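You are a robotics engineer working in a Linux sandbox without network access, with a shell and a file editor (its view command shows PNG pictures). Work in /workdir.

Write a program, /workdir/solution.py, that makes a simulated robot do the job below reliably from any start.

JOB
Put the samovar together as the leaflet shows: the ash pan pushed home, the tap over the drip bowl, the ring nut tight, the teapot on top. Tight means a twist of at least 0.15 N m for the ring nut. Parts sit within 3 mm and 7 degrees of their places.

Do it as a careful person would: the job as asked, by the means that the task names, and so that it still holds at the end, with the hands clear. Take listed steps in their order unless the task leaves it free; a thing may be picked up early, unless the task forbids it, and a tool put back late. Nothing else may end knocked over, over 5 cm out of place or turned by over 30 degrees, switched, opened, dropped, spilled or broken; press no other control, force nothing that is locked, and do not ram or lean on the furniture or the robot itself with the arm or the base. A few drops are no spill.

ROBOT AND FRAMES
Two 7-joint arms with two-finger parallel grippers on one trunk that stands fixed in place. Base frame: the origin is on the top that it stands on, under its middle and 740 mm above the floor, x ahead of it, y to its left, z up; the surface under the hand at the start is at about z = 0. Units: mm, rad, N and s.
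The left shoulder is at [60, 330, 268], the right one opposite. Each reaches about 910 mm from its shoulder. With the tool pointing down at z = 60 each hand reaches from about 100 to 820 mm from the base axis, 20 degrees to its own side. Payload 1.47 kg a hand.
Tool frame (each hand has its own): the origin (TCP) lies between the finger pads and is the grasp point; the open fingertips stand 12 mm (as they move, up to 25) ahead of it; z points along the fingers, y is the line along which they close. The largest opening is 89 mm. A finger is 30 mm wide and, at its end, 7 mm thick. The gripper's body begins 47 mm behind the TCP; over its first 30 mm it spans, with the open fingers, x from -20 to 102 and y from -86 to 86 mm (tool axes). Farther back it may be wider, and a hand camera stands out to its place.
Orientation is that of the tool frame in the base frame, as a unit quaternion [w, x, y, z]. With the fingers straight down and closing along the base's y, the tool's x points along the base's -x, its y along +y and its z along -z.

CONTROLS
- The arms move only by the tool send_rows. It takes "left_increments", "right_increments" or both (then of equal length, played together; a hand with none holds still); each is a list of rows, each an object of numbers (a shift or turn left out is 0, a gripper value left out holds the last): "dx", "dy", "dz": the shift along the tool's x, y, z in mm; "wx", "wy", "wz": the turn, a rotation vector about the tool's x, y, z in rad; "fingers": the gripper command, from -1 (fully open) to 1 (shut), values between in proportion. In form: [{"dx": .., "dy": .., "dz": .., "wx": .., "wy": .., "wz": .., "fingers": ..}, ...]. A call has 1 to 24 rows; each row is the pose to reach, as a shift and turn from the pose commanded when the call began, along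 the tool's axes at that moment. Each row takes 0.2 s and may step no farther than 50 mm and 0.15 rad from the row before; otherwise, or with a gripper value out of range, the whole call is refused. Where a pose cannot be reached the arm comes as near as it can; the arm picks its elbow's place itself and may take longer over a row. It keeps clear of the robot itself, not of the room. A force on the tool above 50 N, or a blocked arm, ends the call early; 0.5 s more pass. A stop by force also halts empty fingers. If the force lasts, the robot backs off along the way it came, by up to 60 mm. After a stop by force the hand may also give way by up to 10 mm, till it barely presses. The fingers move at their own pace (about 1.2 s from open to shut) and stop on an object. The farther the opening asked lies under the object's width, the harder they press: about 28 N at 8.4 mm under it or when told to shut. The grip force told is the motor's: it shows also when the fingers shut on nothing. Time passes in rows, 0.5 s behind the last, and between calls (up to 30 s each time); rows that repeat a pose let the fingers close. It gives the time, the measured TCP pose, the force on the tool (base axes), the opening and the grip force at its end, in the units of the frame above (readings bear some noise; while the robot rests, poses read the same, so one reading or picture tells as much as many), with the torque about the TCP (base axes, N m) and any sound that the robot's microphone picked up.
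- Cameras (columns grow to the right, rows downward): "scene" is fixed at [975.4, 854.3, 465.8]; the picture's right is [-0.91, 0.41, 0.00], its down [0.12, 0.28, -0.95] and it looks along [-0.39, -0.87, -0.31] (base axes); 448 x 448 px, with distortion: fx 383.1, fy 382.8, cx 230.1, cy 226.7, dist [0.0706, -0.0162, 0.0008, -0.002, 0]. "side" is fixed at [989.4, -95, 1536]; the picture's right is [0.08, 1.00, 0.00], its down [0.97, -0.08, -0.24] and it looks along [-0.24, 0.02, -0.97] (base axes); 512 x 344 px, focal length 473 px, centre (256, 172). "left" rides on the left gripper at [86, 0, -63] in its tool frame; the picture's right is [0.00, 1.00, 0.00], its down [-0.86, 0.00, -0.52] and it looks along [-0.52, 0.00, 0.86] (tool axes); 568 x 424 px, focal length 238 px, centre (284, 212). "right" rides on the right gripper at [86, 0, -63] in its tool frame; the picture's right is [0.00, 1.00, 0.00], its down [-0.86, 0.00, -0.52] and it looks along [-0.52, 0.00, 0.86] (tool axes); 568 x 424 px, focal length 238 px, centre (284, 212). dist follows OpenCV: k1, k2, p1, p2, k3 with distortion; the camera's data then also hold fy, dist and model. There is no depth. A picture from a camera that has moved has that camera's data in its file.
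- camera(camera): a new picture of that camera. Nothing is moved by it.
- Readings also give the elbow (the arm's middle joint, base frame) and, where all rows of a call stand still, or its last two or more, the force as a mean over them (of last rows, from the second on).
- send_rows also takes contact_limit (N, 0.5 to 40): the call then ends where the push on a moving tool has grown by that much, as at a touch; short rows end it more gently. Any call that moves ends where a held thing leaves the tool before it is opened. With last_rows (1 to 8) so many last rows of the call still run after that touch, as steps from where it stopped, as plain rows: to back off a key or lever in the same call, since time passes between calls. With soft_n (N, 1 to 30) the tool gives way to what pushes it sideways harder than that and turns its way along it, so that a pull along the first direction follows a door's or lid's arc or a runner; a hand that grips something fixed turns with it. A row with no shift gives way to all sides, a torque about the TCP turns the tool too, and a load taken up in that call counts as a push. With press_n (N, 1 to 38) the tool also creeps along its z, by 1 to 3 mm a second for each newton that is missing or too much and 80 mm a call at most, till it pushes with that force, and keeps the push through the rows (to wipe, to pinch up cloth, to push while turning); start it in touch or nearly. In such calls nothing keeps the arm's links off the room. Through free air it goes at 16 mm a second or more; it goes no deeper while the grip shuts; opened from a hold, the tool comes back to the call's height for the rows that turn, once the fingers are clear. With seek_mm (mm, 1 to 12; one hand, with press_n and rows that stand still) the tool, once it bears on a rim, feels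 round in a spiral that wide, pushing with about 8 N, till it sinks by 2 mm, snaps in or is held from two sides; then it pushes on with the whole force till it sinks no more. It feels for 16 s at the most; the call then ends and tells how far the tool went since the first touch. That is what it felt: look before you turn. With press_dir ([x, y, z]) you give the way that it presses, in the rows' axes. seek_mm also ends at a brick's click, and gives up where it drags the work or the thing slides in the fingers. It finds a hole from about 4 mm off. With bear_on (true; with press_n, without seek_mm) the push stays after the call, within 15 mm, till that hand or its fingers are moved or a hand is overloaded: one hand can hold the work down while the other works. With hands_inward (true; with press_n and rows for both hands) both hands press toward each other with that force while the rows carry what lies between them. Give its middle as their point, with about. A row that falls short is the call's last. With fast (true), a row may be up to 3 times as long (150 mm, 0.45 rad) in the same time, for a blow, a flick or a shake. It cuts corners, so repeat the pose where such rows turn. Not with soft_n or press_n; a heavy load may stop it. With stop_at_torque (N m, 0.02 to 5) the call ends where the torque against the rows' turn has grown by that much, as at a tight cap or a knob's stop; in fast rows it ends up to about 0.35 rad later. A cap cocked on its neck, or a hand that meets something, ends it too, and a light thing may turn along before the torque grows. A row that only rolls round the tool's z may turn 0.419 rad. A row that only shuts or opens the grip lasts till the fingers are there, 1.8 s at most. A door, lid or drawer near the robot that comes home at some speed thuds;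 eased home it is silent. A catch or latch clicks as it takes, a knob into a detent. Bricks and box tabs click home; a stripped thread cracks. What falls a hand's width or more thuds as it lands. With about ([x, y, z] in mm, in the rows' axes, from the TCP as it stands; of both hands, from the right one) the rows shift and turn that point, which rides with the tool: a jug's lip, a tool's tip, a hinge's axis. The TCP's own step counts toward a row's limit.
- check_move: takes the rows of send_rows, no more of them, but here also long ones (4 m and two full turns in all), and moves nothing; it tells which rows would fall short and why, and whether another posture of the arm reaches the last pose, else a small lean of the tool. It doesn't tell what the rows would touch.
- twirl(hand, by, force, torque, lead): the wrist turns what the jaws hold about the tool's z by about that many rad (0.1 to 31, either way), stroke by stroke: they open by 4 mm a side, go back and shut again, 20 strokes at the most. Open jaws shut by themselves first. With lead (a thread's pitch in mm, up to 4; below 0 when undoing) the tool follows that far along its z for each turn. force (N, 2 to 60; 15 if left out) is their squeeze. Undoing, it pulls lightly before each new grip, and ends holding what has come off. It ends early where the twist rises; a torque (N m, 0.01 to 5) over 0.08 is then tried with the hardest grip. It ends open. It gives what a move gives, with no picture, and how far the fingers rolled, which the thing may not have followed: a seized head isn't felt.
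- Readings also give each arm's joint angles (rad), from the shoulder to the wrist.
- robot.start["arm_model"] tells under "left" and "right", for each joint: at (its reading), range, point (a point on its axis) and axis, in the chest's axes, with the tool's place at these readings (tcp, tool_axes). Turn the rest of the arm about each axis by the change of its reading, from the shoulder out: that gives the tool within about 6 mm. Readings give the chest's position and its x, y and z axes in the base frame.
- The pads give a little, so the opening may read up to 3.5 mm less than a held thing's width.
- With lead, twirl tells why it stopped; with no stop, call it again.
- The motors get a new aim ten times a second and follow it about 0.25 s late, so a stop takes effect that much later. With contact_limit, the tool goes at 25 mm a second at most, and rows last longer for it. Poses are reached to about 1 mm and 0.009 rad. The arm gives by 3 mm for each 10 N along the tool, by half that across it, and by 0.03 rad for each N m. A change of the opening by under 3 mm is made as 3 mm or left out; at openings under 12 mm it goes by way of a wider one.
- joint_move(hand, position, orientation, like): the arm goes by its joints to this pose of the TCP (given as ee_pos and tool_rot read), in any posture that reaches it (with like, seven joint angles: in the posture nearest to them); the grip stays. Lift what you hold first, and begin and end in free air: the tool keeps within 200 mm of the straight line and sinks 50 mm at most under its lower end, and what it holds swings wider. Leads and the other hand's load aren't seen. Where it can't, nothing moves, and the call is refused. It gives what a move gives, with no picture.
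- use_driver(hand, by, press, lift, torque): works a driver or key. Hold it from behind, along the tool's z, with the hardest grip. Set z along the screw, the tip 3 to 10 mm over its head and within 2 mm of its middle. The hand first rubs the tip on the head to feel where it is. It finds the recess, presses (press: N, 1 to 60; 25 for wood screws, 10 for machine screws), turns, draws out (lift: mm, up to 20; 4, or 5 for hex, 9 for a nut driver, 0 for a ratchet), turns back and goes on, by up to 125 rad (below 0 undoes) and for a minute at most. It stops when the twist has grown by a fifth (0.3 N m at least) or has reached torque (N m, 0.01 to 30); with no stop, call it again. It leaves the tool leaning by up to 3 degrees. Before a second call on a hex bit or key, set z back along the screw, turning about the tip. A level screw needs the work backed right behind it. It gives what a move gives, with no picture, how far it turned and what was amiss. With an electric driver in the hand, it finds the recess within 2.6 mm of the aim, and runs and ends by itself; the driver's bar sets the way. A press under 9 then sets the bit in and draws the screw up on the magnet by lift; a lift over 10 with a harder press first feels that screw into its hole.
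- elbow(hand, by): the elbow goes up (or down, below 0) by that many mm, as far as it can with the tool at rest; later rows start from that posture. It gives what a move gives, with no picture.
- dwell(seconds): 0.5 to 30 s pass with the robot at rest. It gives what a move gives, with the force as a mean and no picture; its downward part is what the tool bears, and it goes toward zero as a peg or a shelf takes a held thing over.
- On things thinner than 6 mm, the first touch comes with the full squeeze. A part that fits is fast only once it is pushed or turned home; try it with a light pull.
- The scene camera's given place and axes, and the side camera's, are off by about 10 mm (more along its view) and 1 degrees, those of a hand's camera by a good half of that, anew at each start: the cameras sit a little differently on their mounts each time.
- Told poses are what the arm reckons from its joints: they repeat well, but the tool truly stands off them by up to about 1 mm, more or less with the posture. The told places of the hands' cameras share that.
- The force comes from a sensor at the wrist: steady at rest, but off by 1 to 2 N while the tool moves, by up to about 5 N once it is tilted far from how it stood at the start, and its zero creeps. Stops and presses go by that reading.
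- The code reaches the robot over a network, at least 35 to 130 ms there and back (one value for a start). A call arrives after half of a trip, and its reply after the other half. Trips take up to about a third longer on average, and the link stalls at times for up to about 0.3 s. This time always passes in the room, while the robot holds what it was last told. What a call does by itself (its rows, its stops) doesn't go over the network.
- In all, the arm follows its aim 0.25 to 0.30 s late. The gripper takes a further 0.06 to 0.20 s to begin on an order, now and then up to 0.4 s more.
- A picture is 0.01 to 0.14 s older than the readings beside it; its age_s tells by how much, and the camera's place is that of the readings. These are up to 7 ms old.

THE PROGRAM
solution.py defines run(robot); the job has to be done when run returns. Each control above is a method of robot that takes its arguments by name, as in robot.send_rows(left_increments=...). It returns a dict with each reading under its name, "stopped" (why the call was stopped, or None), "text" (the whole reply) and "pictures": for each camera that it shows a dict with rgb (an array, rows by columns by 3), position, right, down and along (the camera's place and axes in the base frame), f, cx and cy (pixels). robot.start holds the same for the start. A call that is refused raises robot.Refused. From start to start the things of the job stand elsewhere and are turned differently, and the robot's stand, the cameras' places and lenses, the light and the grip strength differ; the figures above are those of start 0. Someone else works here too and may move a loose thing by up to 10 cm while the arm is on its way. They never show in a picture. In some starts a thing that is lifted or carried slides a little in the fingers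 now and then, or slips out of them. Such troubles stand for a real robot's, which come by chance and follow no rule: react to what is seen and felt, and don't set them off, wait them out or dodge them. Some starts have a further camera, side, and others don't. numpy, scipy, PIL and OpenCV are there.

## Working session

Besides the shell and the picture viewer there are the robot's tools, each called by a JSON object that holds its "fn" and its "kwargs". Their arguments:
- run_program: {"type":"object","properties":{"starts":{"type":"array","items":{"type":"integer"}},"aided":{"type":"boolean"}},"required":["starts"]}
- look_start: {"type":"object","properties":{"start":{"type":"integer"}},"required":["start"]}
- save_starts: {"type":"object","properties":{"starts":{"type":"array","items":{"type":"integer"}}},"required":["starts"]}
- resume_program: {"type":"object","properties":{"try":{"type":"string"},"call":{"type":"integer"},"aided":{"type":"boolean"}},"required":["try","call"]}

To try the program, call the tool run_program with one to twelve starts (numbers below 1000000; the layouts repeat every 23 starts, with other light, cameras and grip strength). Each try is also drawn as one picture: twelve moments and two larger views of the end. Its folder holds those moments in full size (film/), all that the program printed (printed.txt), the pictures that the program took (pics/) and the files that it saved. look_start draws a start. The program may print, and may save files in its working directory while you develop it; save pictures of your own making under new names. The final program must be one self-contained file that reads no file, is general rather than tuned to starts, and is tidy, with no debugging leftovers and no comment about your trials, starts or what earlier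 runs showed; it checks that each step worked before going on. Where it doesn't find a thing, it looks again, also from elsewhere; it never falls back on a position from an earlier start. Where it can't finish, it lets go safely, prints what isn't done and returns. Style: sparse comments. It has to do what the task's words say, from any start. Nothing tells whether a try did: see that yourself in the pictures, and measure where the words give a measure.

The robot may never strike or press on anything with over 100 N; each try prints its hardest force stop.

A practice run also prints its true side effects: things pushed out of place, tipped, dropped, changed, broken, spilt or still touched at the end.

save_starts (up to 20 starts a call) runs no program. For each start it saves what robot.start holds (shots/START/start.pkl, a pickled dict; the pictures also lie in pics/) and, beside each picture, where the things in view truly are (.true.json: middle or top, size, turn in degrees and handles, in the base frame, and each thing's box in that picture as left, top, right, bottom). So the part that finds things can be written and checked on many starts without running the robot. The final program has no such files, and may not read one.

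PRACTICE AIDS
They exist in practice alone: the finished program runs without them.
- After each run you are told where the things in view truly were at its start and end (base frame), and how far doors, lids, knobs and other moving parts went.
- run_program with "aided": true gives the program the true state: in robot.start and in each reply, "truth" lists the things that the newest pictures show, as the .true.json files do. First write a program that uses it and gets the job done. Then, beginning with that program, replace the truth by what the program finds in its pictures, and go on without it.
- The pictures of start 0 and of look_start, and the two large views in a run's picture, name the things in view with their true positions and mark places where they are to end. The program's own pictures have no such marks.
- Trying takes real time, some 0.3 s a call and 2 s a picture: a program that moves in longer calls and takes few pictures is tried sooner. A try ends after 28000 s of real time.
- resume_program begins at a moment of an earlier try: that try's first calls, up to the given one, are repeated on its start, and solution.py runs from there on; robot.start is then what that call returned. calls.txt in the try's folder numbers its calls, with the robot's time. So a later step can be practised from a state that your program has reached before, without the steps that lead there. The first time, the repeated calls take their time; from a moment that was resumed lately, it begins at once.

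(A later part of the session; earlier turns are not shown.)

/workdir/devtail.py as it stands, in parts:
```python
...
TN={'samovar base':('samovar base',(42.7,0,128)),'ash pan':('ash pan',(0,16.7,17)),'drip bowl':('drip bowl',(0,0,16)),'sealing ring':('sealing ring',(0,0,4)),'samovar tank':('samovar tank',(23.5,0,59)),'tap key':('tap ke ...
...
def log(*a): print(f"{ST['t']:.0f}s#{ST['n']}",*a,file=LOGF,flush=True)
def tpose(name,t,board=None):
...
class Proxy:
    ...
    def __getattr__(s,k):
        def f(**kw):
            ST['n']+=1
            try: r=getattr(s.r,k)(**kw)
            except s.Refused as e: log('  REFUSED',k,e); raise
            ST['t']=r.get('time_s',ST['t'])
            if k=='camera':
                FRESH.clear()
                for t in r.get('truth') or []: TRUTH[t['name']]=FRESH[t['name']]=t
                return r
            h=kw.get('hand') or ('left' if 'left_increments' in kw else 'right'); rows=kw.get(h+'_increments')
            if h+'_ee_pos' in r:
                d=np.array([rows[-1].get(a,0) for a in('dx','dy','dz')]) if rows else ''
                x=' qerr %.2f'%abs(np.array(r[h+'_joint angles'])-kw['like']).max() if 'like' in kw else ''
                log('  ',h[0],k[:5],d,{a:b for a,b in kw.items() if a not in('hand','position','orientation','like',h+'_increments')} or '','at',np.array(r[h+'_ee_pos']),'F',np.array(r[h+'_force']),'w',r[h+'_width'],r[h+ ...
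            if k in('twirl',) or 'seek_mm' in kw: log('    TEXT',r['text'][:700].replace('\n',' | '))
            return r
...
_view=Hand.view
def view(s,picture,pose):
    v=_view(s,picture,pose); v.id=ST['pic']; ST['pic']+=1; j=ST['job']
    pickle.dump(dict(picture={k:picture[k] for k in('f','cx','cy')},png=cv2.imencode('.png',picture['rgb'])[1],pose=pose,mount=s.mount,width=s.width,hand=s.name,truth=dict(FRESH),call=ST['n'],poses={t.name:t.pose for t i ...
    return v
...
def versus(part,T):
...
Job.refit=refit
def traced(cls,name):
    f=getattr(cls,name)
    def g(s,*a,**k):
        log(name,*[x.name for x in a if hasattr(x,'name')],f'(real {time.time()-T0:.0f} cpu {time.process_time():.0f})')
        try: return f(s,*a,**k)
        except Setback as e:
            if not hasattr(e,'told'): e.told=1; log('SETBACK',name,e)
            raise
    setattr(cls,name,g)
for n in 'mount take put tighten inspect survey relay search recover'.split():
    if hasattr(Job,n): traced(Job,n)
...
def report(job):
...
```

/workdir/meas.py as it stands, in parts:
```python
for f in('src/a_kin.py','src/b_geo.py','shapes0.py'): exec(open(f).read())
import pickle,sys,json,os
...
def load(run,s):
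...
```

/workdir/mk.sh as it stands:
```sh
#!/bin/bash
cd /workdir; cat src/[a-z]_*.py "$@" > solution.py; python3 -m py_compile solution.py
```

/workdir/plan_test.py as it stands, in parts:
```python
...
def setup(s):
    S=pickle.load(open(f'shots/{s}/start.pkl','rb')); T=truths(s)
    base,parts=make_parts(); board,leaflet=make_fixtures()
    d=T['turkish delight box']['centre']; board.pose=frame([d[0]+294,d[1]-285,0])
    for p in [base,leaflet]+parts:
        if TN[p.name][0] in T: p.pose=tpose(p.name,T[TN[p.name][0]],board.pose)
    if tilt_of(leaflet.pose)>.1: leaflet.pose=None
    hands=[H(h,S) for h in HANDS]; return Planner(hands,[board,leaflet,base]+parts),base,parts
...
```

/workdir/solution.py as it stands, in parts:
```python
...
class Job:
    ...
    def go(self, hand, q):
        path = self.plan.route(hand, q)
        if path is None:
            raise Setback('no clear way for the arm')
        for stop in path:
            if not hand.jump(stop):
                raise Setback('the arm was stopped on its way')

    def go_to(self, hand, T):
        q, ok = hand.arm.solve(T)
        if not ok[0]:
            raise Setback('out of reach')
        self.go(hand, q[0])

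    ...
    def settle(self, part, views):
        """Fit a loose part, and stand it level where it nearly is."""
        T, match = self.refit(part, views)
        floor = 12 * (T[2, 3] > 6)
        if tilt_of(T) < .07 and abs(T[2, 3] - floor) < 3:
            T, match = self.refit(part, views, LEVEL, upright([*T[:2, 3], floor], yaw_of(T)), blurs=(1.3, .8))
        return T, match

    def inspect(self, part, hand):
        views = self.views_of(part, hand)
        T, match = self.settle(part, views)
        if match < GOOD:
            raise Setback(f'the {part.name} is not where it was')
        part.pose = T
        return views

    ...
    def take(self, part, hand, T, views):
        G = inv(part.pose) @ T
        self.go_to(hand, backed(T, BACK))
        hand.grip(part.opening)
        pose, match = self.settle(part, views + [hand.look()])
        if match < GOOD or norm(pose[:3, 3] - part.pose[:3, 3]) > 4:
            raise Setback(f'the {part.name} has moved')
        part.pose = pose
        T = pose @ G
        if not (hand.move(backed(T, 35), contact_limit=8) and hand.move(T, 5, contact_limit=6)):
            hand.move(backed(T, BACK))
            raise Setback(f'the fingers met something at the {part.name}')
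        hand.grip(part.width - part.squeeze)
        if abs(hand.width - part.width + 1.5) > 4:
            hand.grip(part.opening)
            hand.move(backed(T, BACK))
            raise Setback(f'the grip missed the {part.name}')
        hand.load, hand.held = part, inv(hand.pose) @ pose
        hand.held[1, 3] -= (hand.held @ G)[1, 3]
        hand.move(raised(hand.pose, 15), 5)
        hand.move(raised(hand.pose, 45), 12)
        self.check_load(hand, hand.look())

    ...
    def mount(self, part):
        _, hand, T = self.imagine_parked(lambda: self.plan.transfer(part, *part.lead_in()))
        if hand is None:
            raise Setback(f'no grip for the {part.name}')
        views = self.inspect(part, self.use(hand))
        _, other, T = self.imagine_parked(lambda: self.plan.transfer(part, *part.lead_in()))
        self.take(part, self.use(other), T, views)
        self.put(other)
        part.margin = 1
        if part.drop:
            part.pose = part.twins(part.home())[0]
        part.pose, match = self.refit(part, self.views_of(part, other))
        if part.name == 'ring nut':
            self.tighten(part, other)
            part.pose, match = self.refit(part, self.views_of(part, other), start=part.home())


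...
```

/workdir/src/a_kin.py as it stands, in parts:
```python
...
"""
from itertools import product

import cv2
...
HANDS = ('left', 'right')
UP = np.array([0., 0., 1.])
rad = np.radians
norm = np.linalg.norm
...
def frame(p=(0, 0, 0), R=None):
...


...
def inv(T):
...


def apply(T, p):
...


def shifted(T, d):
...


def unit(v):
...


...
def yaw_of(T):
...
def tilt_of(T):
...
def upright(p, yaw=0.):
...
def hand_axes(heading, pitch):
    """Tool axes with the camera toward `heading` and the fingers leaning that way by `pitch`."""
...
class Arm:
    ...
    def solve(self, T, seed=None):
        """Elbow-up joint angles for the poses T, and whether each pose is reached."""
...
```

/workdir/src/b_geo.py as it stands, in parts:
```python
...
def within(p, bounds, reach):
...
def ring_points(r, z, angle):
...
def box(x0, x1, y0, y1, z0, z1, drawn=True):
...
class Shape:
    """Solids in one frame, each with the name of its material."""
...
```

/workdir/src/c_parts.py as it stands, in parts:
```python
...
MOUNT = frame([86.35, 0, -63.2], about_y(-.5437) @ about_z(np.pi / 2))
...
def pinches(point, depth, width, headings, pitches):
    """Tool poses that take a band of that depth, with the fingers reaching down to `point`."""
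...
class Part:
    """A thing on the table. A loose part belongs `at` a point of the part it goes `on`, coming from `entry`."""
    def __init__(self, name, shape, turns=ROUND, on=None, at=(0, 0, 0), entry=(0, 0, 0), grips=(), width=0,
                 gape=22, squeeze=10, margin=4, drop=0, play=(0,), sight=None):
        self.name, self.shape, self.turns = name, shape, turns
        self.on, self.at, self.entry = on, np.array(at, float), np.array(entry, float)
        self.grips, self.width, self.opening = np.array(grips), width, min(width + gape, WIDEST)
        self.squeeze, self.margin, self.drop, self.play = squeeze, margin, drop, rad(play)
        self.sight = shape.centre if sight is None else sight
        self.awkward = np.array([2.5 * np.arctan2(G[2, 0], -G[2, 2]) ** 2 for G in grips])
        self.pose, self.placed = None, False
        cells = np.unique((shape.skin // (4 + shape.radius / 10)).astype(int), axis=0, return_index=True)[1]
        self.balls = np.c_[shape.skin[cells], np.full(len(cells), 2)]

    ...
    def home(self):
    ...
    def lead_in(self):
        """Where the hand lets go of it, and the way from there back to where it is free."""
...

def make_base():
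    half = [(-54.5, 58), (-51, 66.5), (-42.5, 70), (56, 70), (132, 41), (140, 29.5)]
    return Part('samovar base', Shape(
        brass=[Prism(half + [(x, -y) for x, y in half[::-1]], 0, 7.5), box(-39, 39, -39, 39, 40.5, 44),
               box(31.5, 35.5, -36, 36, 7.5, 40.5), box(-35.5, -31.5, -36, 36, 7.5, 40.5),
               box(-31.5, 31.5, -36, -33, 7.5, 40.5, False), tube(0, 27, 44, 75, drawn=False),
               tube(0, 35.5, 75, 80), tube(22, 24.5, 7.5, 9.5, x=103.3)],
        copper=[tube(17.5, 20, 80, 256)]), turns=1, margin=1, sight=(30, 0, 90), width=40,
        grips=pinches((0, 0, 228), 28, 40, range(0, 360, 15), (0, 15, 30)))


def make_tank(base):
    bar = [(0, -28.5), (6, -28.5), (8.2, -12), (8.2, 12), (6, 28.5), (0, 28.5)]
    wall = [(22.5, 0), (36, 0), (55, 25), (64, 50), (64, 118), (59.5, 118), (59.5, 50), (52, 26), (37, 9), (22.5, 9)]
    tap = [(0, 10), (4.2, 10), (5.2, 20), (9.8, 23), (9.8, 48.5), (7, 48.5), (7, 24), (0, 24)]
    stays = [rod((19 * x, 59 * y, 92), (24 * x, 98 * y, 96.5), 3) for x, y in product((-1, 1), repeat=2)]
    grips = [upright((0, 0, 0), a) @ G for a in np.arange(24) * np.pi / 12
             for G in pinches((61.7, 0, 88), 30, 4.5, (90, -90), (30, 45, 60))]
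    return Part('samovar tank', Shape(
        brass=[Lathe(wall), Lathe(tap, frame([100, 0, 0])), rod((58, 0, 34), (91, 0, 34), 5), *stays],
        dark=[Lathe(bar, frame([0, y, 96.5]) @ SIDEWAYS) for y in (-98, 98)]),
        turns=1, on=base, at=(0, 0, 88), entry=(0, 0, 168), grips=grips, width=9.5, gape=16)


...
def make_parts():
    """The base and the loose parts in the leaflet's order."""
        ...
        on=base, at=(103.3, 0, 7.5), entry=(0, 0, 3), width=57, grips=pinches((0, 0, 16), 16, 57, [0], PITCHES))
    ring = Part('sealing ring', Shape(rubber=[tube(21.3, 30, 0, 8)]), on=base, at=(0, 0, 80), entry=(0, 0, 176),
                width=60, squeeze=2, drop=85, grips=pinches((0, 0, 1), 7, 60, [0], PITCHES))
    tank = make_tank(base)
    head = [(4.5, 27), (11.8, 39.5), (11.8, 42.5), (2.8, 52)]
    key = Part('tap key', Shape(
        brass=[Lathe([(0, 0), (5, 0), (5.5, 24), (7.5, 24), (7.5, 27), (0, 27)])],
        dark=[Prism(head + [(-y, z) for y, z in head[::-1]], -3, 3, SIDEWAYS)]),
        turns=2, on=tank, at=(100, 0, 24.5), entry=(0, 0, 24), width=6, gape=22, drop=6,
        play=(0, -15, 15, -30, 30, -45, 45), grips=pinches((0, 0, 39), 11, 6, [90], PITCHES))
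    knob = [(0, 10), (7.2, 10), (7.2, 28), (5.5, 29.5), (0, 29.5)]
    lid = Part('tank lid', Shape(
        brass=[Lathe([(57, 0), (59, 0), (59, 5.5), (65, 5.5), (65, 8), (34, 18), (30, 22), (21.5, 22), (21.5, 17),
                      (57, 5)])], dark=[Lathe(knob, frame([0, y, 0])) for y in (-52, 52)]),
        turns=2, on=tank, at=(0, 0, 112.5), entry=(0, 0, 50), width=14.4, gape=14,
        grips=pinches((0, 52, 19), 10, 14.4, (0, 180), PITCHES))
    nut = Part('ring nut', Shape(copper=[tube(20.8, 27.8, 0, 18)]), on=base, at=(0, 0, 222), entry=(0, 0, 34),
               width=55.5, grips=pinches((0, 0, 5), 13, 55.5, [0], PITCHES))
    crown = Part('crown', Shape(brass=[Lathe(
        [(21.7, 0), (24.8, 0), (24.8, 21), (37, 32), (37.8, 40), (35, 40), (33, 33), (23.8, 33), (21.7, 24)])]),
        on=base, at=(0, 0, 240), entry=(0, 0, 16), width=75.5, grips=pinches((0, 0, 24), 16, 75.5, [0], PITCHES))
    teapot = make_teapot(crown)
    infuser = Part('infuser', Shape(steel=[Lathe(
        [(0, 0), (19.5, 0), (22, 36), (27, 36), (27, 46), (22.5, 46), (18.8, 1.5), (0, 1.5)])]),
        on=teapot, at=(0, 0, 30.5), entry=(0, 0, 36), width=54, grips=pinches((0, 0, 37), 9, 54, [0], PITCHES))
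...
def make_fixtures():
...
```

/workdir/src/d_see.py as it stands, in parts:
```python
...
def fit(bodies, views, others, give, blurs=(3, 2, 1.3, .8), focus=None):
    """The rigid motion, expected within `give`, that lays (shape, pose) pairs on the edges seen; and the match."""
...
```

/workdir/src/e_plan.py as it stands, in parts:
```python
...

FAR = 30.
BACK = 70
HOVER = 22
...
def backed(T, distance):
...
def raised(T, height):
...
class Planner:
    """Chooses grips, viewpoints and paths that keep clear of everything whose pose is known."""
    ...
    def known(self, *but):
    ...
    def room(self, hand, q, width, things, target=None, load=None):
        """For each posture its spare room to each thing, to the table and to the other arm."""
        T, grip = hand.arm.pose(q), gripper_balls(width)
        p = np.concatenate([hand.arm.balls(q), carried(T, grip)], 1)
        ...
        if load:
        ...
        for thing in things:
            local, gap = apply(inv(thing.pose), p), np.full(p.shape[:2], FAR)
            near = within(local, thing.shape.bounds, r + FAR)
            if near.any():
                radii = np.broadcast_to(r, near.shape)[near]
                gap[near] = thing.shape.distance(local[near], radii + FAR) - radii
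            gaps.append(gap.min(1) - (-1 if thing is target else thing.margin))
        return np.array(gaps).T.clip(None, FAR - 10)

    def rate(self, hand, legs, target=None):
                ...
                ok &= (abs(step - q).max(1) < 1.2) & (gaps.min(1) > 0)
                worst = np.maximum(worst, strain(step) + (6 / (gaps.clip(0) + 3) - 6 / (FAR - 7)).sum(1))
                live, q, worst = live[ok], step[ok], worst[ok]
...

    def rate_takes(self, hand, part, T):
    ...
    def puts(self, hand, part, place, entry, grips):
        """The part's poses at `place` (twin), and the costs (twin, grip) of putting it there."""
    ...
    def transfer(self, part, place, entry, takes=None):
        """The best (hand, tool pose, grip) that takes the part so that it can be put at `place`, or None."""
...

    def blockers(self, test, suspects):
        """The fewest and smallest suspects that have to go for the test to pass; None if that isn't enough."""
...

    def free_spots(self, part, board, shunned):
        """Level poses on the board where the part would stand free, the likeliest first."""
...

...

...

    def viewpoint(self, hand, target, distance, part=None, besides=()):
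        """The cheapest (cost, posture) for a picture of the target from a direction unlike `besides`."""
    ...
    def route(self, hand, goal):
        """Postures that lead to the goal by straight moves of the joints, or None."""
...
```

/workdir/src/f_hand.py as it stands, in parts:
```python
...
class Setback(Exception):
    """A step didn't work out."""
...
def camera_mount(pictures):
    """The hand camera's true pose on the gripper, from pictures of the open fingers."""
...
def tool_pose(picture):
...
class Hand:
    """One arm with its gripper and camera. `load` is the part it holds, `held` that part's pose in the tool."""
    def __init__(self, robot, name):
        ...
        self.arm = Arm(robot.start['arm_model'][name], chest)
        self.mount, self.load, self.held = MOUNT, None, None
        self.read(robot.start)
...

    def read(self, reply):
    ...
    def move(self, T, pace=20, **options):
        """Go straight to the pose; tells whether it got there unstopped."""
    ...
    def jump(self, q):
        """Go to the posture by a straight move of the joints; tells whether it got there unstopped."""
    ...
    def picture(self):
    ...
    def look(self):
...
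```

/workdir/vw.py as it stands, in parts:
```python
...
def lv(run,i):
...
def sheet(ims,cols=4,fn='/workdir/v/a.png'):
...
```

```bash
cd /workdir; cat > src/h_job.py <<'E'


# ---------------------------------------------------------------- the job

FREE = 10, 10, 10, .3, .3, .3
LEVEL = 5, 5, .7, .003, .003, .1
FINE = 1.3, .8
GOOD = .3
# camera place (y toward the hand's own side), heading and pitch
OVERVIEW = [((440, 130, 470), 180, 25), ((440, 420, 500), 180, 35), ((590, 500, 420), 90, 25),
            ((680, 300, 410), 0, 25), ((680, 80, 410), 0, 25), ((520, 260, 420), 0, 25)]
NUDGES = [0 * UP] * 2 + [ring_points(r, 0, 2.4 * k) for k, r in enumerate(np.linspace(1.2, 4, 12))]


class Job:
    def __init__(self, robot):
        self.robot = robot
        self.hands = [Hand(robot, name) for name in HANDS]
        self.base, self.parts = make_parts()
        self.board, self.leaflet = make_fixtures()
        self.unseen = Part('unseen', Shape(200, air=[box(170, 850, -700, 700, 0, 275)]), margin=0)
        self.plan = Planner(self.hands, [self.unseen, self.board, self.leaflet, self.base] + self.parts)

    # moving

    def go(self, hand, q):
        path = self.plan.route(hand, q)
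        if path is None:
            raise Setback('no clear way for the arm')
        for stop in path:
            arrived = hand.jump(stop)
            self.check_grip(hand)
            if not arrived:
                raise Setback('the arm was stopped on its way')

    def go_to(self, hand, T):
        q, ok = hand.arm.solve(T)
        if not ok[0]:
            raise Setback('out of reach')
        self.go(hand, q[0])

    def rest(self, hand):
        return frame(hand.arm.shoulder + [250, np.copysign(130, hand.arm.shoulder[1]), 250], hand_axes(0, 0))

    def park(self, hand):
        if norm(hand.pose[:3, 3] - self.rest(hand)[:3, 3]) > 20:
            self.go_to(hand, self.rest(hand))

    def use(self, hand):
        self.park(self.hands[hand is self.hands[0]])
        return hand

    @contextmanager
    def as_if_parked(self):
        actual = [(hand.q, hand.pose) for hand in self.hands]
        for hand in self.hands:
            hand.pose = self.rest(hand)
            hand.q = hand.arm.solve(hand.pose)[0][0]
        try:
            yield
        finally:
            for hand, state in zip(self.hands, actual):
                hand.q, hand.pose = state

    # seeing

    def overview(self):
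        """Pictures of the whole table from high up; they also tell how the cameras sit."""
        self.unseen.pose, views = np.eye(4), []
        for hand in self.hands:
            side, pictures = np.sign(hand.arm.shoulder[1]), [hand.picture()]
            for (x, y, z), heading, pitch in OVERVIEW:
                R = hand_axes(side * rad(heading), rad(pitch))
                self.go_to(hand, frame([x, side * y, z] - R @ MOUNT[:3, 3], R))
                pictures.append(hand.picture())
            hand.mount = camera_mount(pictures)
            views += [hand.view(picture) for picture in pictures]
            self.park(hand)
        self.unseen.pose = None
        return views

    def assembly(self):
        return [self.base] + [part for part in self.parts if part.placed]

    def refit(self, part, views, give=FREE, start=None, **options):
        start = part.pose if start is None else start
        M, match = fit([(part.shape, start)], views, bodies(self.plan.known(part, self.board)), give, **options)
        return M @ start, match

    def views_of(self, part, hand, count=2):
        views = []
        target = apply(part.pose, part.sight)
        for _ in range(count):
            for distance in 130 + 1.3 * part.shape.radius + np.array([0, 60, 130]):
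                cost, q = self.plan.viewpoint(hand, target, distance, part, [v.eye for v in views])
                if cost < 8:
                    break
            if np.isfinite(cost):
                self.go(hand, q)
                views.append(hand.look())
        return views

    def settle(self, part, views):
        """Fit a loose part, and stand it level where it nearly is."""
        T, match = self.refit(part, views)
        floor = 12 * (T[2, 3] > 6)
        if tilt_of(T) < .07 and abs(T[2, 3] - floor) < 3:
            T, match = self.refit(part, views, LEVEL, upright([*T[:2, 3], floor], yaw_of(T)), blurs=FINE)
        return T, match

    def inspect(self, part, hand):
        views = self.views_of(part, hand)
        T, match = self.settle(part, views)
        if match < GOOD:
            self.search(part)
            raise Setback(f'the {part.name} is not where it was')
        part.pose = T
        return views

    # taking

    def choose(self, part, place, entry):
        with self.as_if_parked():
            choice = self.plan.transfer(part, place, entry)
        if choice is None:
            raise Setback(f'no grip for the {part.name}')
        return choice

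    def fetch(self, part, place, entry):
        """Take the part with a grip that suits the place; returns the hand."""
        views = self.inspect(part, self.use(self.choose(part, place, entry)[0]))
        hand, T, grip = self.choose(part, place, entry)
        self.go_to(self.use(hand), backed(T, BACK))
        hand.grip(part.opening)
        view = hand.look()
        pose, match = self.settle(part, views + [view])
        fresh = self.refit(part, [view], (1, 1, 1, .02, .02, .02), pose, blurs=FINE)[1]
        if min(match, fresh) < GOOD or norm(pose[:3, 3] - part.pose[:3, 3]) > 4:
            raise Setback(f'the {part.name} has moved')
        part.pose, T = pose, pose @ inv(part.pose) @ T
        self.take(part, hand, T, grip)
        return hand

    def take(self, part, hand, T, grip):
        if not (hand.move(backed(T, 35), contact_limit=8) and hand.move(T, 5, contact_limit=6)):
            hand.move(backed(T, BACK))
            raise Setback(f'the fingers met something at the {part.name}')
        hand.grip(part.width - part.squeeze)
        if abs(hand.width - part.width + 1.5) > 3.5:
            hand.grip(part.opening)
            hand.move(backed(T, BACK))
            raise Setback(f'the grip missed the {part.name}')
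        hand.load, hand.hold, hand.held = part, hand.width, inv(hand.pose) @ T @ inv(grip)
        hand.held[1, 3] -= (hand.held @ grip)[1, 3]
        hand.move(raised(hand.pose, 15), 5)
        hand.move(raised(hand.pose, 45), 12)
        self.check_load(hand, hand.look())

    def check_grip(self, hand):
        part = hand.load
        if part and hand.width < hand.hold - min(.6 * part.squeeze, 3):
            part.pose, hand.load = hand.pose @ hand.held, None
            self.search(part)
            raise Setback(f'the {part.name} slipped out')

    def check_load(self, hand, view):
        self.check_grip(hand)
        part = hand.load
        T, match = self.refit(part, [view], (2, 2, 2, .08, .08, .08), hand.pose @ hand.held, blurs=(5, 3, 2, 1.3, .8))
        if match < GOOD:
            raise Setback(f'the {part.name} has shifted in the fingers')
        hand.held, part.pose = inv(hand.pose) @ T, T

    # putting

    def carry(self, hand, place, entry):
        """Bring the load over the start of its way in; returns the pose it is to get."""
        twins, cost = self.plan.puts(hand, hand.load, place, entry, inv(hand.held)[None])
        if not np.isfinite(cost.min()):
            raise Setback(f'the {hand.load.name} cannot be put with this grip')
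        goal = twins[cost.argmin()]
        self.go_to(hand, raised(shifted(goal, entry), HOVER) @ inv(hand.held))
        return goal

    def sight_in(self, hand, mouth):
        """Look at the load and at where it goes in; returns the correction to the samovar's pose."""
        view, group = hand.look(), self.assembly()
        self.check_load(hand, view)
        M, match = fit(bodies(group), [view], bodies(self.plan.known(self.board, *group)), (3, 3, .3, .002, .002, .01),
                       focus=mouth)
        return M if match > GOOD else np.eye(4)

    def insert(self, hand):
        part = hand.load
        place, entry = part.lead_in()
        way, goal = unit(entry), self.carry(hand, place, entry)
        float_by, beyond = (1.5 * UP, 2) if way[2] == 0 else (0 * UP, 0 if part.drop else 3)

        def tool(offset):
            return shifted(M @ goal, offset) @ inv(hand.held)

        M = np.eye(4)
        for height in (HOVER, 8):
            hand.move(tool(entry + height * UP), 8)
            M = self.sight_in(hand, goal[:3, 3] + entry)
        for nudge in NUDGES:
            hand.move(tool(entry + 2 * UP + nudge), 5, contact_limit=5)
            hand.move(tool(float_by + nudge - beyond * way), 10, contact_limit=part.push)
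            self.check_grip(hand)
            if ((hand.pose @ hand.held)[:3, 3] - goal[:3, 3]) @ way < part.short:
                return self.let_go(hand)
            hand.move(tool(entry + 5 * UP + nudge), 10)
            M = self.sight_in(hand, goal[:3, 3] + entry)
        raise Setback(f'the {part.name} will not go in')

    def set_down(self, hand, spot):
        goal = self.carry(hand, spot, 0 * UP)
        self.check_load(hand, hand.look())
        hand.move(raised(goal, 8) @ inv(hand.held), 8, contact_limit=6)
        hand.move(raised(goal, -4) @ inv(hand.held), 4, contact_limit=5)
        self.let_go(hand)

    def let_go(self, hand):
        part = hand.load
        part.pose = hand.pose @ hand.held
        hand.grip(part.width + 10)
        hand.load = None
        hand.move(backed(hand.pose, 25), 8)
        hand.move(backed(hand.pose, BACK - 25))

    def tighten(self, nut, hand):
        T = np.array([nut.pose @ G for G in pinches((0, 0, 6), 12, nut.width, range(0, 360, 30), [0])])
        cost = self.plan.rate_takes(hand, nut, T)
        T = T[cost.argmin()]
        self.go_to(hand, backed(T, BACK))
        hand.grip(nut.width + 10)
        hand.move(T, 8, contact_limit=6)
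        for _ in range(4):
            reply = hand.read(self.robot.twirl(hand=hand.name, by=12, force=20, torque=.25, lead=3))
            hand.aim = hand.pose[:3, :3]
            if 'tight' in reply['text'] or 'twist' in reply['text'] or reply['stopped']:
                break
        hand.move(backed(hand.pose, BACK))

    # making way

    def set_aside(self, part, wanted):
        """Move the part to a free spot where the test `wanted` passes."""
        with self.as_if_parked():
            takes, pose = [self.plan.takes(hand, part) for hand in self.hands], part.pose
            for spot in islice(self.plan.free_spots(part, self.board, self.base.pose[:3, 3]), 80):
                if self.plan.transfer(part, spot, 0 * UP, takes):
                    part.pose = spot
                    suits, part.pose = wanted(), pose
                    if suits:
                        break
            else:
                raise Setback(f'no spot for the {part.name}')
        hand = self.fetch(part, spot, 0 * UP)
        self.set_down(hand, spot)
        self.inspect(part, hand)

    def make_way(self, part):
        """Move one thing that keeps the part from going straight to its place; tells whether there was one."""
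        plan, loose = self.plan, [p for p in self.parts if not p.placed and p is not part]
        with self.as_if_parked():
            if plan.transfer(part, *part.lead_in()):
                return False
            test = next((partial(can, part) for can in (plan.can_put, plan.can_take) if not can(part)), None)
            blockers = test and plan.blockers(test, loose)
        if test is None:
            self.set_aside(part, lambda: plan.transfer(part, *part.lead_in()))
        elif blockers:
            self.set_aside(blockers[0], partial(plan.without, blockers[1:], test))
        elif len(self.assembly()) == 1:
            self.set_aside(self.base, partial(plan.without, loose, lambda: all(map(plan.can_put, self.parts[:2]))))
        else:
            raise Setback(f'the {part.name} is out of reach')
        return True

    def mount(self, part):
        for _ in range(5):
            if not self.make_way(part):
                break
        hand = self.fetch(part, *part.lead_in())
        self.insert(hand)
        part.margin, part.placed = 1, True
        if part.drop:
            part.pose = part.twins(part.home())[0]
        part.pose, match = self.refit(part, self.views_of(part, hand))
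        if part.name == 'ring nut':
            self.tighten(part, hand)
            part.pose, match = self.refit(part, self.views_of(part, hand))
E
python3 - <<'E'
s=open('src/a_kin.py').read()
s=s.replace("from itertools import product\n","from contextlib import contextmanager\nfrom functools import partial\nfrom itertools import islice, product\n")
open('src/a_kin.py','w').write(s)
s=open('src/c_parts.py').read()
s=s.replace("margin=4, drop=0, play=(0,), sight=None):","margin=4, drop=0, play=(0,), push=6, short=2.5, sight=None):")
s=s.replace("        self.sight = shape.centre","        self.push, self.short = push, short\n        self.sight = shape.centre")
s=s.replace("gape=22, drop=6,","gape=22, drop=6, push=3.5,")
s=s.replace('''def make_base():''','''def bodies(parts):
    return [(part.shape, part.pose) for part in parts]


def make_base():''')
open('src/c_parts.py','w').write(s)
s=open('src/e_plan.py').read()
a=s.index("    def blockers("); b=s.index("    def free_spots(")
s=s[:a]+'''    def without(self, things, test):
        self.ignored = things
        passed, self.ignored = test(), []
        return passed

    def blockers(self, test, suspects):
        """The fewest and smallest suspects that have to go for the test to pass; none if that isn't enough."""
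        if not self.without(suspects, test):
            return []
        for part in sorted(suspects, key=lambda part: -part.shape.radius):
            rest = [p for p in suspects if p is not part]
            if self.without(rest, test):
                suspects = rest
        return suspects

'''+s[b:]
open('src/e_plan.py','w').write(s)
s=open('src/f_hand.py').read()
s=s.replace("self.mount, self.load, self.held = MOUNT, None, None","self.mount, self.load, self.held, self.hold = MOUNT, None, None, 0")
open('src/f_hand.py','w').write(s)

s=open('devtail.py').read()
s=s.replace("def view(s,picture,pose):\n    v=_view(s,picture,pose);","def view(s,picture):\n    v=_view(s,picture); pose=tool_pose(picture);")
s=s.replace("for t in r.get('truth') or []: TRUTH[t['name']]=FRESH[t['name']]=t\n","for t in r.get('truth') or []: TRUTH[t['name']]=FRESH[t['name']]=t\n                r['pictures'][kw['camera']]['truth']=dict(FRESH)\n")
s=s.replace("truth=dict(FRESH),call","truth=picture.get('truth'),call")
s=s.replace("except s.Refused as e: log('  REFUSED',k,e); raise","except s.Refused as e: log('  REFUSED',k,e,kw if k=='joint_move' else ''); raise")
s=s.replace("r['stopped'] or '',*[l","r['stopped'] or '',np.round(r[h+'_joint angles'],2).tolist() if r['stopped'] and k=='joint_move' else '',*[l")
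s=s.replace("'mount take put tighten inspect survey relay search recover'","'mount fetch take insert set_down set_aside tighten inspect overview search recover confirm'")
s=s.replace("def traced(","""_sight=Job.sight_in
def sight_in(s,hand,mouth):
    M=_sight(s,hand,mouth); log('   sight',apply(M,mouth)-mouth,'yaw %.1f'%np.degrees(yaw_of(M)),versus(hand.load.on,M@hand.load.on.pose)); return M
Job.sight_in=sight_in
def traced(""")
open('devtail.py','w').write(s)
E
cat > t1.py <<'E'
def search(job,p):
    h=job.hands[int(p.pose[1,3]<0)]
    if not any(x.load for x in job.hands):
        p.pose=upright([*p.pose[:2,3],12],yaw_of(p.pose)); job.views_of(p,job.use(h),1)
    p.pose=tpose(p.name,TRUTH[TN[p.name][0]],job.board.pose); log('TRUTH',p.name,TRUTH[TN[p.name][0]])
Job.search=search
def run(robot):
    robot=Proxy(robot); job=Job(robot)
    views=job.overview()
    for h in job.hands: log('mount',(inv(MOUNT)@h.mount)[:3,3])
    d=TRUTH['turkish delight box']['centre']; job.board.pose=frame([d[0]+294,d[1]-285,0])
    for p in [job.base,job.leaflet]+job.parts: p.pose=tpose(p.name,TRUTH[TN[p.name][0]],job.board.pose)
    for p in job.parts:
        if p.name in('samovar tank','tank lid','ring nut','crown','teapot'): p.short=min(14,p.entry[2]-2)
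        for k in range(3):
            try: job.mount(p); break
            except Setback as e:
                print(p.name,e)
                if p.placed: break
                for h in job.hands:
                    if h.load:
                        try: job.set_down(h,next(job.plan.free_spots(h.load,job.board,job.base.pose[:3,3])))
                        except Setback: job.let_go(h)
            except Exception: log(traceback.format_exc()); print(traceback.format_exc()[-400:]); return
    for h in job.hands: job.park(h)
    report(job)
E
cat > t2.py <<'E'
def run(robot):
    robot=Proxy(robot); job=Job(robot)
    views=job.overview()
    pickle.dump(TRUTH,open('truth.pkl','wb'))
E
cat > t.py <<'E'
from vw import *
class R:
    Refused=KeyError
    def __init__(s): s.start=pickle.load(open('shots/0/start.pkl','rb'))
r=R(); j=Job(r); j.unseen.pose=np.eye(4)
for hand in j.hands:
    side=np.sign(hand.arm.shoulder[1])
    for (x,y,z),heading,pitch in OVERVIEW+[None] and OVERVIEW:
        Rm=hand_axes(side*rad(heading),rad(pitch)); T=frame([x,side*y,z]-Rm@MOUNT[:3,3],Rm)
        q,ok=hand.arm.solve(T); p=j.plan.route(hand,q[0]); print(hand.name,ok,q[0].round(2).tolist(),None if p is None else len(p),j.plan.room(hand,q,88,j.plan.known()))
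        hand.q,hand.pose=q[0],T
    T=j.rest(hand); q=hand.arm.solve(T)[0][0]; print(len(j.plan.route(hand,q))); hand.q,hand.pose=q,T
E
python3 t.py
```

```text
left [ True] [0.34, 0.44, 0.01, 1.01, 0.16, 2.1, -2.74] 1 [[20. 20. 20.]]
left [ True] [-0.15, 0.46, -0.0, 0.94, -0.12, 2.35, 2.93] 1 [[20. 20. 20.]]
left [ True] [-0.03, 0.18, -0.01, 1.6, -0.44, 1.36, 1.62] 1 [[20. 20. 20.]]
left [ True] [0.06, -0.01, 0.0, 1.96, -0.04, 0.76, 0.08] 1 [[20. 20. 20.]]
left [ True] [0.48, 0.19, -0.01, 1.69, -0.25, 0.88, 0.59] 1 [[20. 20. 20.]]
left [ True] [0.19, -0.55, 0.01, 2.42, -0.11, 0.85, 0.26] 1 [[20. 20. 20.]]
1
right [ True] [0.34, 0.44, 0.01, 1.01, 0.16, 2.1, -2.74] 1 [[20. 20. 20.]]
right [ True] [-0.15, 0.46, -0.0, 0.93, -0.12, 2.35, 2.93] 1 [[20. 20. 20.]]
right [ True] [-0.03, 0.18, -0.01, 1.6, -0.44, 1.36, 1.62] 1 [[20. 20. 20.]]
right [ True] [0.06, -0.01, 0.0, 1.96, -0.04, 0.76, 0.08] 1 [[20. 20. 20.]]
right [ True] [0.48, 0.19, -0.01, 1.69, -0.25, 0.88, 0.59] 1 [[20. 20. 20.]]
right [ True] [0.19, -0.55, 0.01, 2.42, -0.11, 0.85, 0.26] 1 [[20. 20. 20.]]
1
```

```bash
cd /workdir; sed -i 's/((440, 420, 500), 180, 35), ((590, 500, 420), 90, 25)/((440, 420, 500), -150, 35), ((600, 490, 420), -70, 25)/' src/h_job.py; python3 t.py | head -7; ./mk.sh devtail.py t1.py
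```

```text
left [ True] [0.34, 0.44, 0.01, 1.01, 0.16, 2.1, -2.74] 1 [[20. 20. 20.]]
left [ True] [-0.34, 0.45, 0.01, 0.96, 0.15, 2.33, -2.88] 1 [[20. 20. 20.]]
left [ True] [-0.57, 0.35, 0.02, 1.35, 0.42, 1.54, -1.81] 1 [[20. 20. 20.]]
left [ True] [0.06, -0.01, 0.0, 1.96, -0.04, 0.76, 0.08] 1 [[20. 20. 20.]]
left [ True] [0.48, 0.19, -0.01, 1.69, -0.25, 0.88, 0.59] 1 [[20. 20. 20.]]
left [ True] [0.19, -0.55, 0.01, 2.42, -0.11, 0.85, 0.26] 1 [[20. 20. 20.]]
1
```

{"fn": "run_program", "kwargs": {"starts": [1016,1027,1030], "aided": true}}

```text
start 1016: the program ran to its end; ended at 35 s after 28 calls; force stops 0; side effects: none; picture: runs/007_start1016/film.png
truly, at the start (base frame, mm): samovar base middle [543.0, -75.0, 140.0], turned 90.0 degrees; ash pan middle [535.0, 139.0, 29.0], turned -89.0 degrees; drip bowl middle [376.0, -15.0, 28.0], turned 86.0 degrees; sealing ring middle [681.0, -307.0, 16.0], turned 29.0 degrees; samovar tank middle [463.0, -290.0, 71.0], turned 90.0 degrees; tap key middle [688.0, -36.0, 38.0], turned -59.0 degrees; tank lid middle [416.0, 309.0, 27.0], turned -33.0 degrees; samovar crown middle [459.0, -503.0, 32.0], turned 62.0 degrees; small teapot middle [430.0, 111.0, 45.0], turned 90.0 degrees; tea infuser middle [602.0, 312.0, 35.0], turned 163.0 degrees; teapot lid middle [686.0, 176.0, 34.0], turned 117.0 degrees; ring nut middle [647.0, -423.0, 21.0], turned 168.0 degrees; turkish delight box middle [236.0, 210.0, 11.0], turned -174.0 degrees; samovar board middle [530.0, -75.0, 14.0], turned 90.0 degrees; dried mint box middle [230.0, 310.0, 9.0], turned 175.0 degrees; samovar leaflet middle [235.0, -322.0, 133.0], turned 87.0 degrees
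truly, at the end (base frame, mm): samovar base middle [543.0, -75.0, 140.0], turned 90.0 degrees; ash pan middle [535.0, 139.0, 29.0], turned -89.0 degrees; drip bowl middle [376.0, -15.0, 28.0], turned 86.0 degrees; sealing ring middle [681.0, -307.0, 16.0], turned 29.0 degrees; samovar tank middle [463.0, -290.0, 71.0], turned 90.0 degrees; tap key middle [688.0, -36.0, 38.0], turned -59.0 degrees; tank lid middle [416.0, 309.0, 27.0], turned -33.0 degrees; samovar crown middle [459.0, -503.0, 32.0], turned 62.0 degrees; small teapot middle [430.0, 111.0, 45.0], turned 90.0 degrees; tea infuser middle [602.0, 312.0, 35.0], turned 163.0 degrees; teapot lid middle [686.0, 176.0, 34.0], turned 117.0 degrees; ring nut middle [647.0, -423.0, 21.0], turned 168.0 degrees
truly, parts that move: big cooker oven dial turns from 0 (shut) to 260 (open) degrees: 0 at the start, 0 to 0 on the way, 0 at the end
ash pan the ash pan is not where it was
ash pan the ash pan is not where it was
ash pan the ash pan is not where it was
drip bowl the drip bowl is not where it was
drip bowl the drip bowl is not where it was
drip bowl the drip bowl is not where it was
sealing ring the sealing ring is not where it was
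sealing ring the sealing ring is not where it was
sealing ring the sealing ring is not where it was
samovar tank the samovar tank is not where it was
samovar tank the samovar tank is not where it was
samovar tank the samovar tank is not where it was
tap key the tap key is not where it was
tap key the tap key is not where it was
tap key the tap key is not where it was
tank lid the tank lid is not where it was
tank lid the tank lid is not where it was
tank lid the tank lid is not where it was
ring nut the ring nut is not where it was
ring nut the ring nut is not where it was
ring nut the ring nut is not where it was
crown the crown is not where it was
crown the crown is not where it was
crown the crown is not where it was
teapot the teapot is not where it was
teapot the teapot is not where it was
teapot the teapot is not where it was
infuser the infuser is not where it was
infuser the infuser is not where it was
infuser the infuser is not where it was
teapot lid the teapot lid is not where it was
teapot lid the teapot lid is not where it was
teapot lid the teapot lid is not where it was

start 1027: the program ran to its end; ended at 32 s after 28 calls; force stops 0; side effects: none; picture: runs/007_start1027/film.png
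truly, at the start (base frame, mm): samovar base middle [549.0, -171.0, 140.0], turned 90.0 degrees; ash pan middle [587.0, 20.0, 29.0], turned 16.0 degrees; drip bowl middle [688.0, 69.0, 28.0], turned -86.0 degrees; sealing ring middle [623.0, -298.0, 16.0], turned -63.0 degrees; samovar tank middle [469.0, -386.0, 71.0], turned 90.0 degrees; tap key middle [656.0, -418.0, 38.0], turned -136.0 degrees; tank lid middle [444.0, 230.0, 27.0], turned -133.0 degrees; samovar crown middle [528.0, -556.0, 32.0], turned 90.0 degrees; small teapot middle [425.0, -12.0, 45.0], turned 178.0 degrees; tea infuser middle [587.0, 170.0, 35.0], turned 85.0 degrees; teapot lid middle [693.0, 186.0, 34.0], turned 102.0 degrees; ring nut middle [682.0, -572.0, 21.0], turned 122.0 degrees; samovar leaflet middle [231.0, -420.0, 133.0], turned 86.0 degrees; turkish delight box middle [236.0, 110.0, 11.0], turned -174.0 degrees; samovar board middle [536.0, -171.0, 14.0], turned 90.0 degrees; dried mint box middle [230.0, 210.0, 9.0], turned 175.0 degrees
truly, at the end (base frame, mm): samovar base middle [549.0, -171.0, 140.0], turned 90.0 degrees; ash pan middle [587.0, 20.0, 29.0], turned 16.0 degrees; drip bowl middle [688.0, 69.0, 28.0], turned -86.0 degrees; sealing ring middle [623.0, -298.0, 16.0], turned -63.0 degrees; samovar tank middle [469.0, -386.0, 71.0], turned 90.0 degrees; tap key middle [656.0, -418.0, 38.0], turned -136.0 degrees; tank lid middle [444.0, 230.0, 27.0], turned -133.0 degrees; samovar crown middle [528.0, -556.0, 32.0], turned 90.0 degrees; small teapot middle [425.0, -12.0, 45.0], turned 178.0 degrees; tea infuser middle [587.0, 170.0, 35.0], turned 85.0 degrees; teapot lid middle [693.0, 186.0, 34.0], turned 102.0 degrees; ring nut middle [682.0, -572.0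, 21.0], turned 122.0 degrees; samovar leaflet middle [231.0, -420.0, 133.0], turned 86.0 degrees
truly, parts that move: big cooker oven dial turns from 0 (shut) to 260 (open) degrees: 0 at the start, 0 to 0 on the way, 0 at the end
ash pan the teapot is not where it was
ash pan the teapot is not where it was
ash pan the teapot is not where it was
drip bowl the drip bowl is not where it was
drip bowl the drip bowl is not where it was
drip bowl the drip bowl is not where it was
sealing ring the sealing ring is not where it was
sealing ring the sealing ring is not where it was
sealing ring the sealing ring is not where it was
samovar tank the samovar tank is not where it was
samovar tank the samovar tank is not where it was
samovar tank the samovar tank is not where it was
tap key the tap key is not where it was
tap key the tap key is not where it was
tap key the tap key is not where it was
tank lid the tank lid is not where it was
tank lid the tank lid is not where it was
tank lid the tank lid is not where it was
ring nut the ring nut is not where it was
ring nut the ring nut is not where it was
ring nut the ring nut is not where it was
crown the crown is not where it was
crown the crown is not where it was
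crown the crown is not where it was
teapot the teapot is not where it was
teapot the teapot is not where it was
teapot the teapot is not where it was
infuser the infuser is not where it was
infuser the infuser is not where it was
infuser the infuser is not where it was
teapot lid the teapot lid is not where it was
teapot lid the teapot lid is not where it was
teapot lid the teapot lid is not where it was

start 1030: the program ran to its end; ended at 32 s after 28 calls; force stops 0; side effects: none; picture: runs/007_start1030/film.png
truly, at the start (base frame, mm): samovar base middle [697.0, -205.0, 140.0], turned -1.0 degrees; ash pan middle [595.0, 36.0, 29.0], turned 90.0 degrees; drip bowl middle [731.0, 254.0, 28.0], turned -130.0 degrees; sealing ring middle [421.0, -117.0, 16.0], turned 11.0 degrees; samovar tank middle [513.0, -340.0, 71.0], turned 90.0 degrees; tap key middle [640.0, -374.0, 38.0], turned 94.0 degrees; tank lid middle [490.0, 230.0, 27.0], turned 90.0 degrees; samovar crown middle [525.0, -551.0, 32.0], turned 133.0 degrees; small teapot middle [489.0, 20.0, 45.0], turned 93.0 degrees; tea infuser middle [676.0, -10.0, 35.0], turned -92.0 degrees; teapot lid middle [707.0, 164.0, 34.0], turned 9.0 degrees; ring nut middle [741.0, -370.0, 21.0], turned 38.0 degrees; turkish delight box middle [286.0, 160.0, 11.0], turned -174.0 degrees; samovar leaflet middle [263.0, -353.0, 133.0], turned 90.0 degrees; dried mint box middle [280.0, 260.0, 9.0], turned 175.0 degrees; fruit leather pack middle [155.0, 180.0, 9.0], turned 172.0 degrees
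truly, at the end (base frame, mm): samovar base middle [697.0, -205.0, 140.0], turned -1.0 degrees; ash pan middle [595.0, 36.0, 29.0], turned 90.0 degrees; drip bowl middle [731.0, 254.0, 28.0], turned -130.0 degrees; sealing ring middle [421.0, -117.0, 16.0], turned 11.0 degrees; samovar tank middle [513.0, -340.0, 71.0], turned 90.0 degrees; tap key middle [640.0, -374.0, 38.0], turned 94.0 degrees; tank lid middle [490.0, 230.0, 27.0], turned 90.0 degrees; samovar crown middle [525.0, -551.0, 32.0], turned 133.0 degrees; small teapot middle [489.0, 20.0, 45.0], turned 93.0 degrees; tea infuser middle [676.0, -10.0, 35.0], turned -92.0 degrees; teapot lid middle [707.0, 164.0, 34.0], turned 9.0 degrees; ring nut middle [741.0, -370.0, 21.0], turned 38.0 degrees
ash pan the samovar base is not where it was
ash pan the samovar base is not where it was
ash pan the samovar base is not where it was
drip bowl the drip bowl is not where it was
drip bowl the drip bowl is not where it was
drip bowl the drip bowl is not where it was
sealing ring the sealing ring is not where it was
sealing ring the sealing ring is not where it was
sealing ring the sealing ring is not where it was
samovar tank the samovar tank is not where it was
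samovar tank the samovar tank is not where it was
samovar tank the samovar tank is not where it was
tap key the tap key is not where it was
tap key the tap key is not where it was
tap key the tap key is not where it was
tank lid the tank lid is not where it was
tank lid the tank lid is not where it was
tank lid the tank lid is not where it was
ring nut the ring nut is not where it was
ring nut the ring nut is not where it was
ring nut the ring nut is not where it was
crown the crown is not where it was
crown the crown is not where it was
crown the crown is not where it was
teapot the teapot is not where it was
teapot the teapot is not where it was
teapot the teapot is not where it was
infuser the infuser is not where it was
infuser the infuser is not where it was
infuser the infuser is not where it was
teapot lid the teapot lid is not where it was
teapot lid the teapot lid is not where it was
teapot lid the teapot lid is not where it was
```

```bash
cd /workdir; python3 - <<'E'
s=open('src/e_plan.py').read()
s=s.replace("FAR = 30.","ROOMY = 20.")
s=s.replace("""            local, gap = apply(inv(thing.pose), p), np.full(p.shape[:2], FAR)
            near = within(local, thing.shape.bounds, r + FAR)
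""","""            local, far = apply(inv(thing.pose), p), ROOMY + thing.margin
            near, gap = within(local, thing.shape.bounds, r + far), np.full(p.shape[:2], far)
""").replace("radii + FAR)","radii + far)").replace("clip(None, FAR - 10)","clip(None, ROOMY)").replace("6 / (FAR - 7)","6 / (ROOMY + 3)")
assert 'FAR' not in s
open('src/e_plan.py','w').write(s)
E
./mk.sh devtail.py t1.py; cat > t.py <<'E'
from vw import *
sheet([cv2.resize(lv('007_start1016',i).raw,None,fx=.52,fy=.52,interpolation=cv2.INTER_AREA) for i in list(range(7))+[7,8,9,10,11]],4)
E
python3 t.py; grep mount runs/007*/log.txt | grep -v "real"
```

```text
runs/007_start1016/log.txt:35s#28 mount [-4.  -5.3  5.7]
runs/007_start1016/log.txt:35s#28 mount [-1.9 -2.3 -4.3]
runs/007_start1027/log.txt:32s#28 mount [-6.1 -0.6 -6.2]
runs/007_start1027/log.txt:32s#28 mount [-0.2 -0.8 -3.7]
runs/007_start1030/log.txt:32s#28 mount [3.3 1.6 8.3]
runs/007_start1030/log.txt:32s#28 mount [4.2 0.1 3.9]
```

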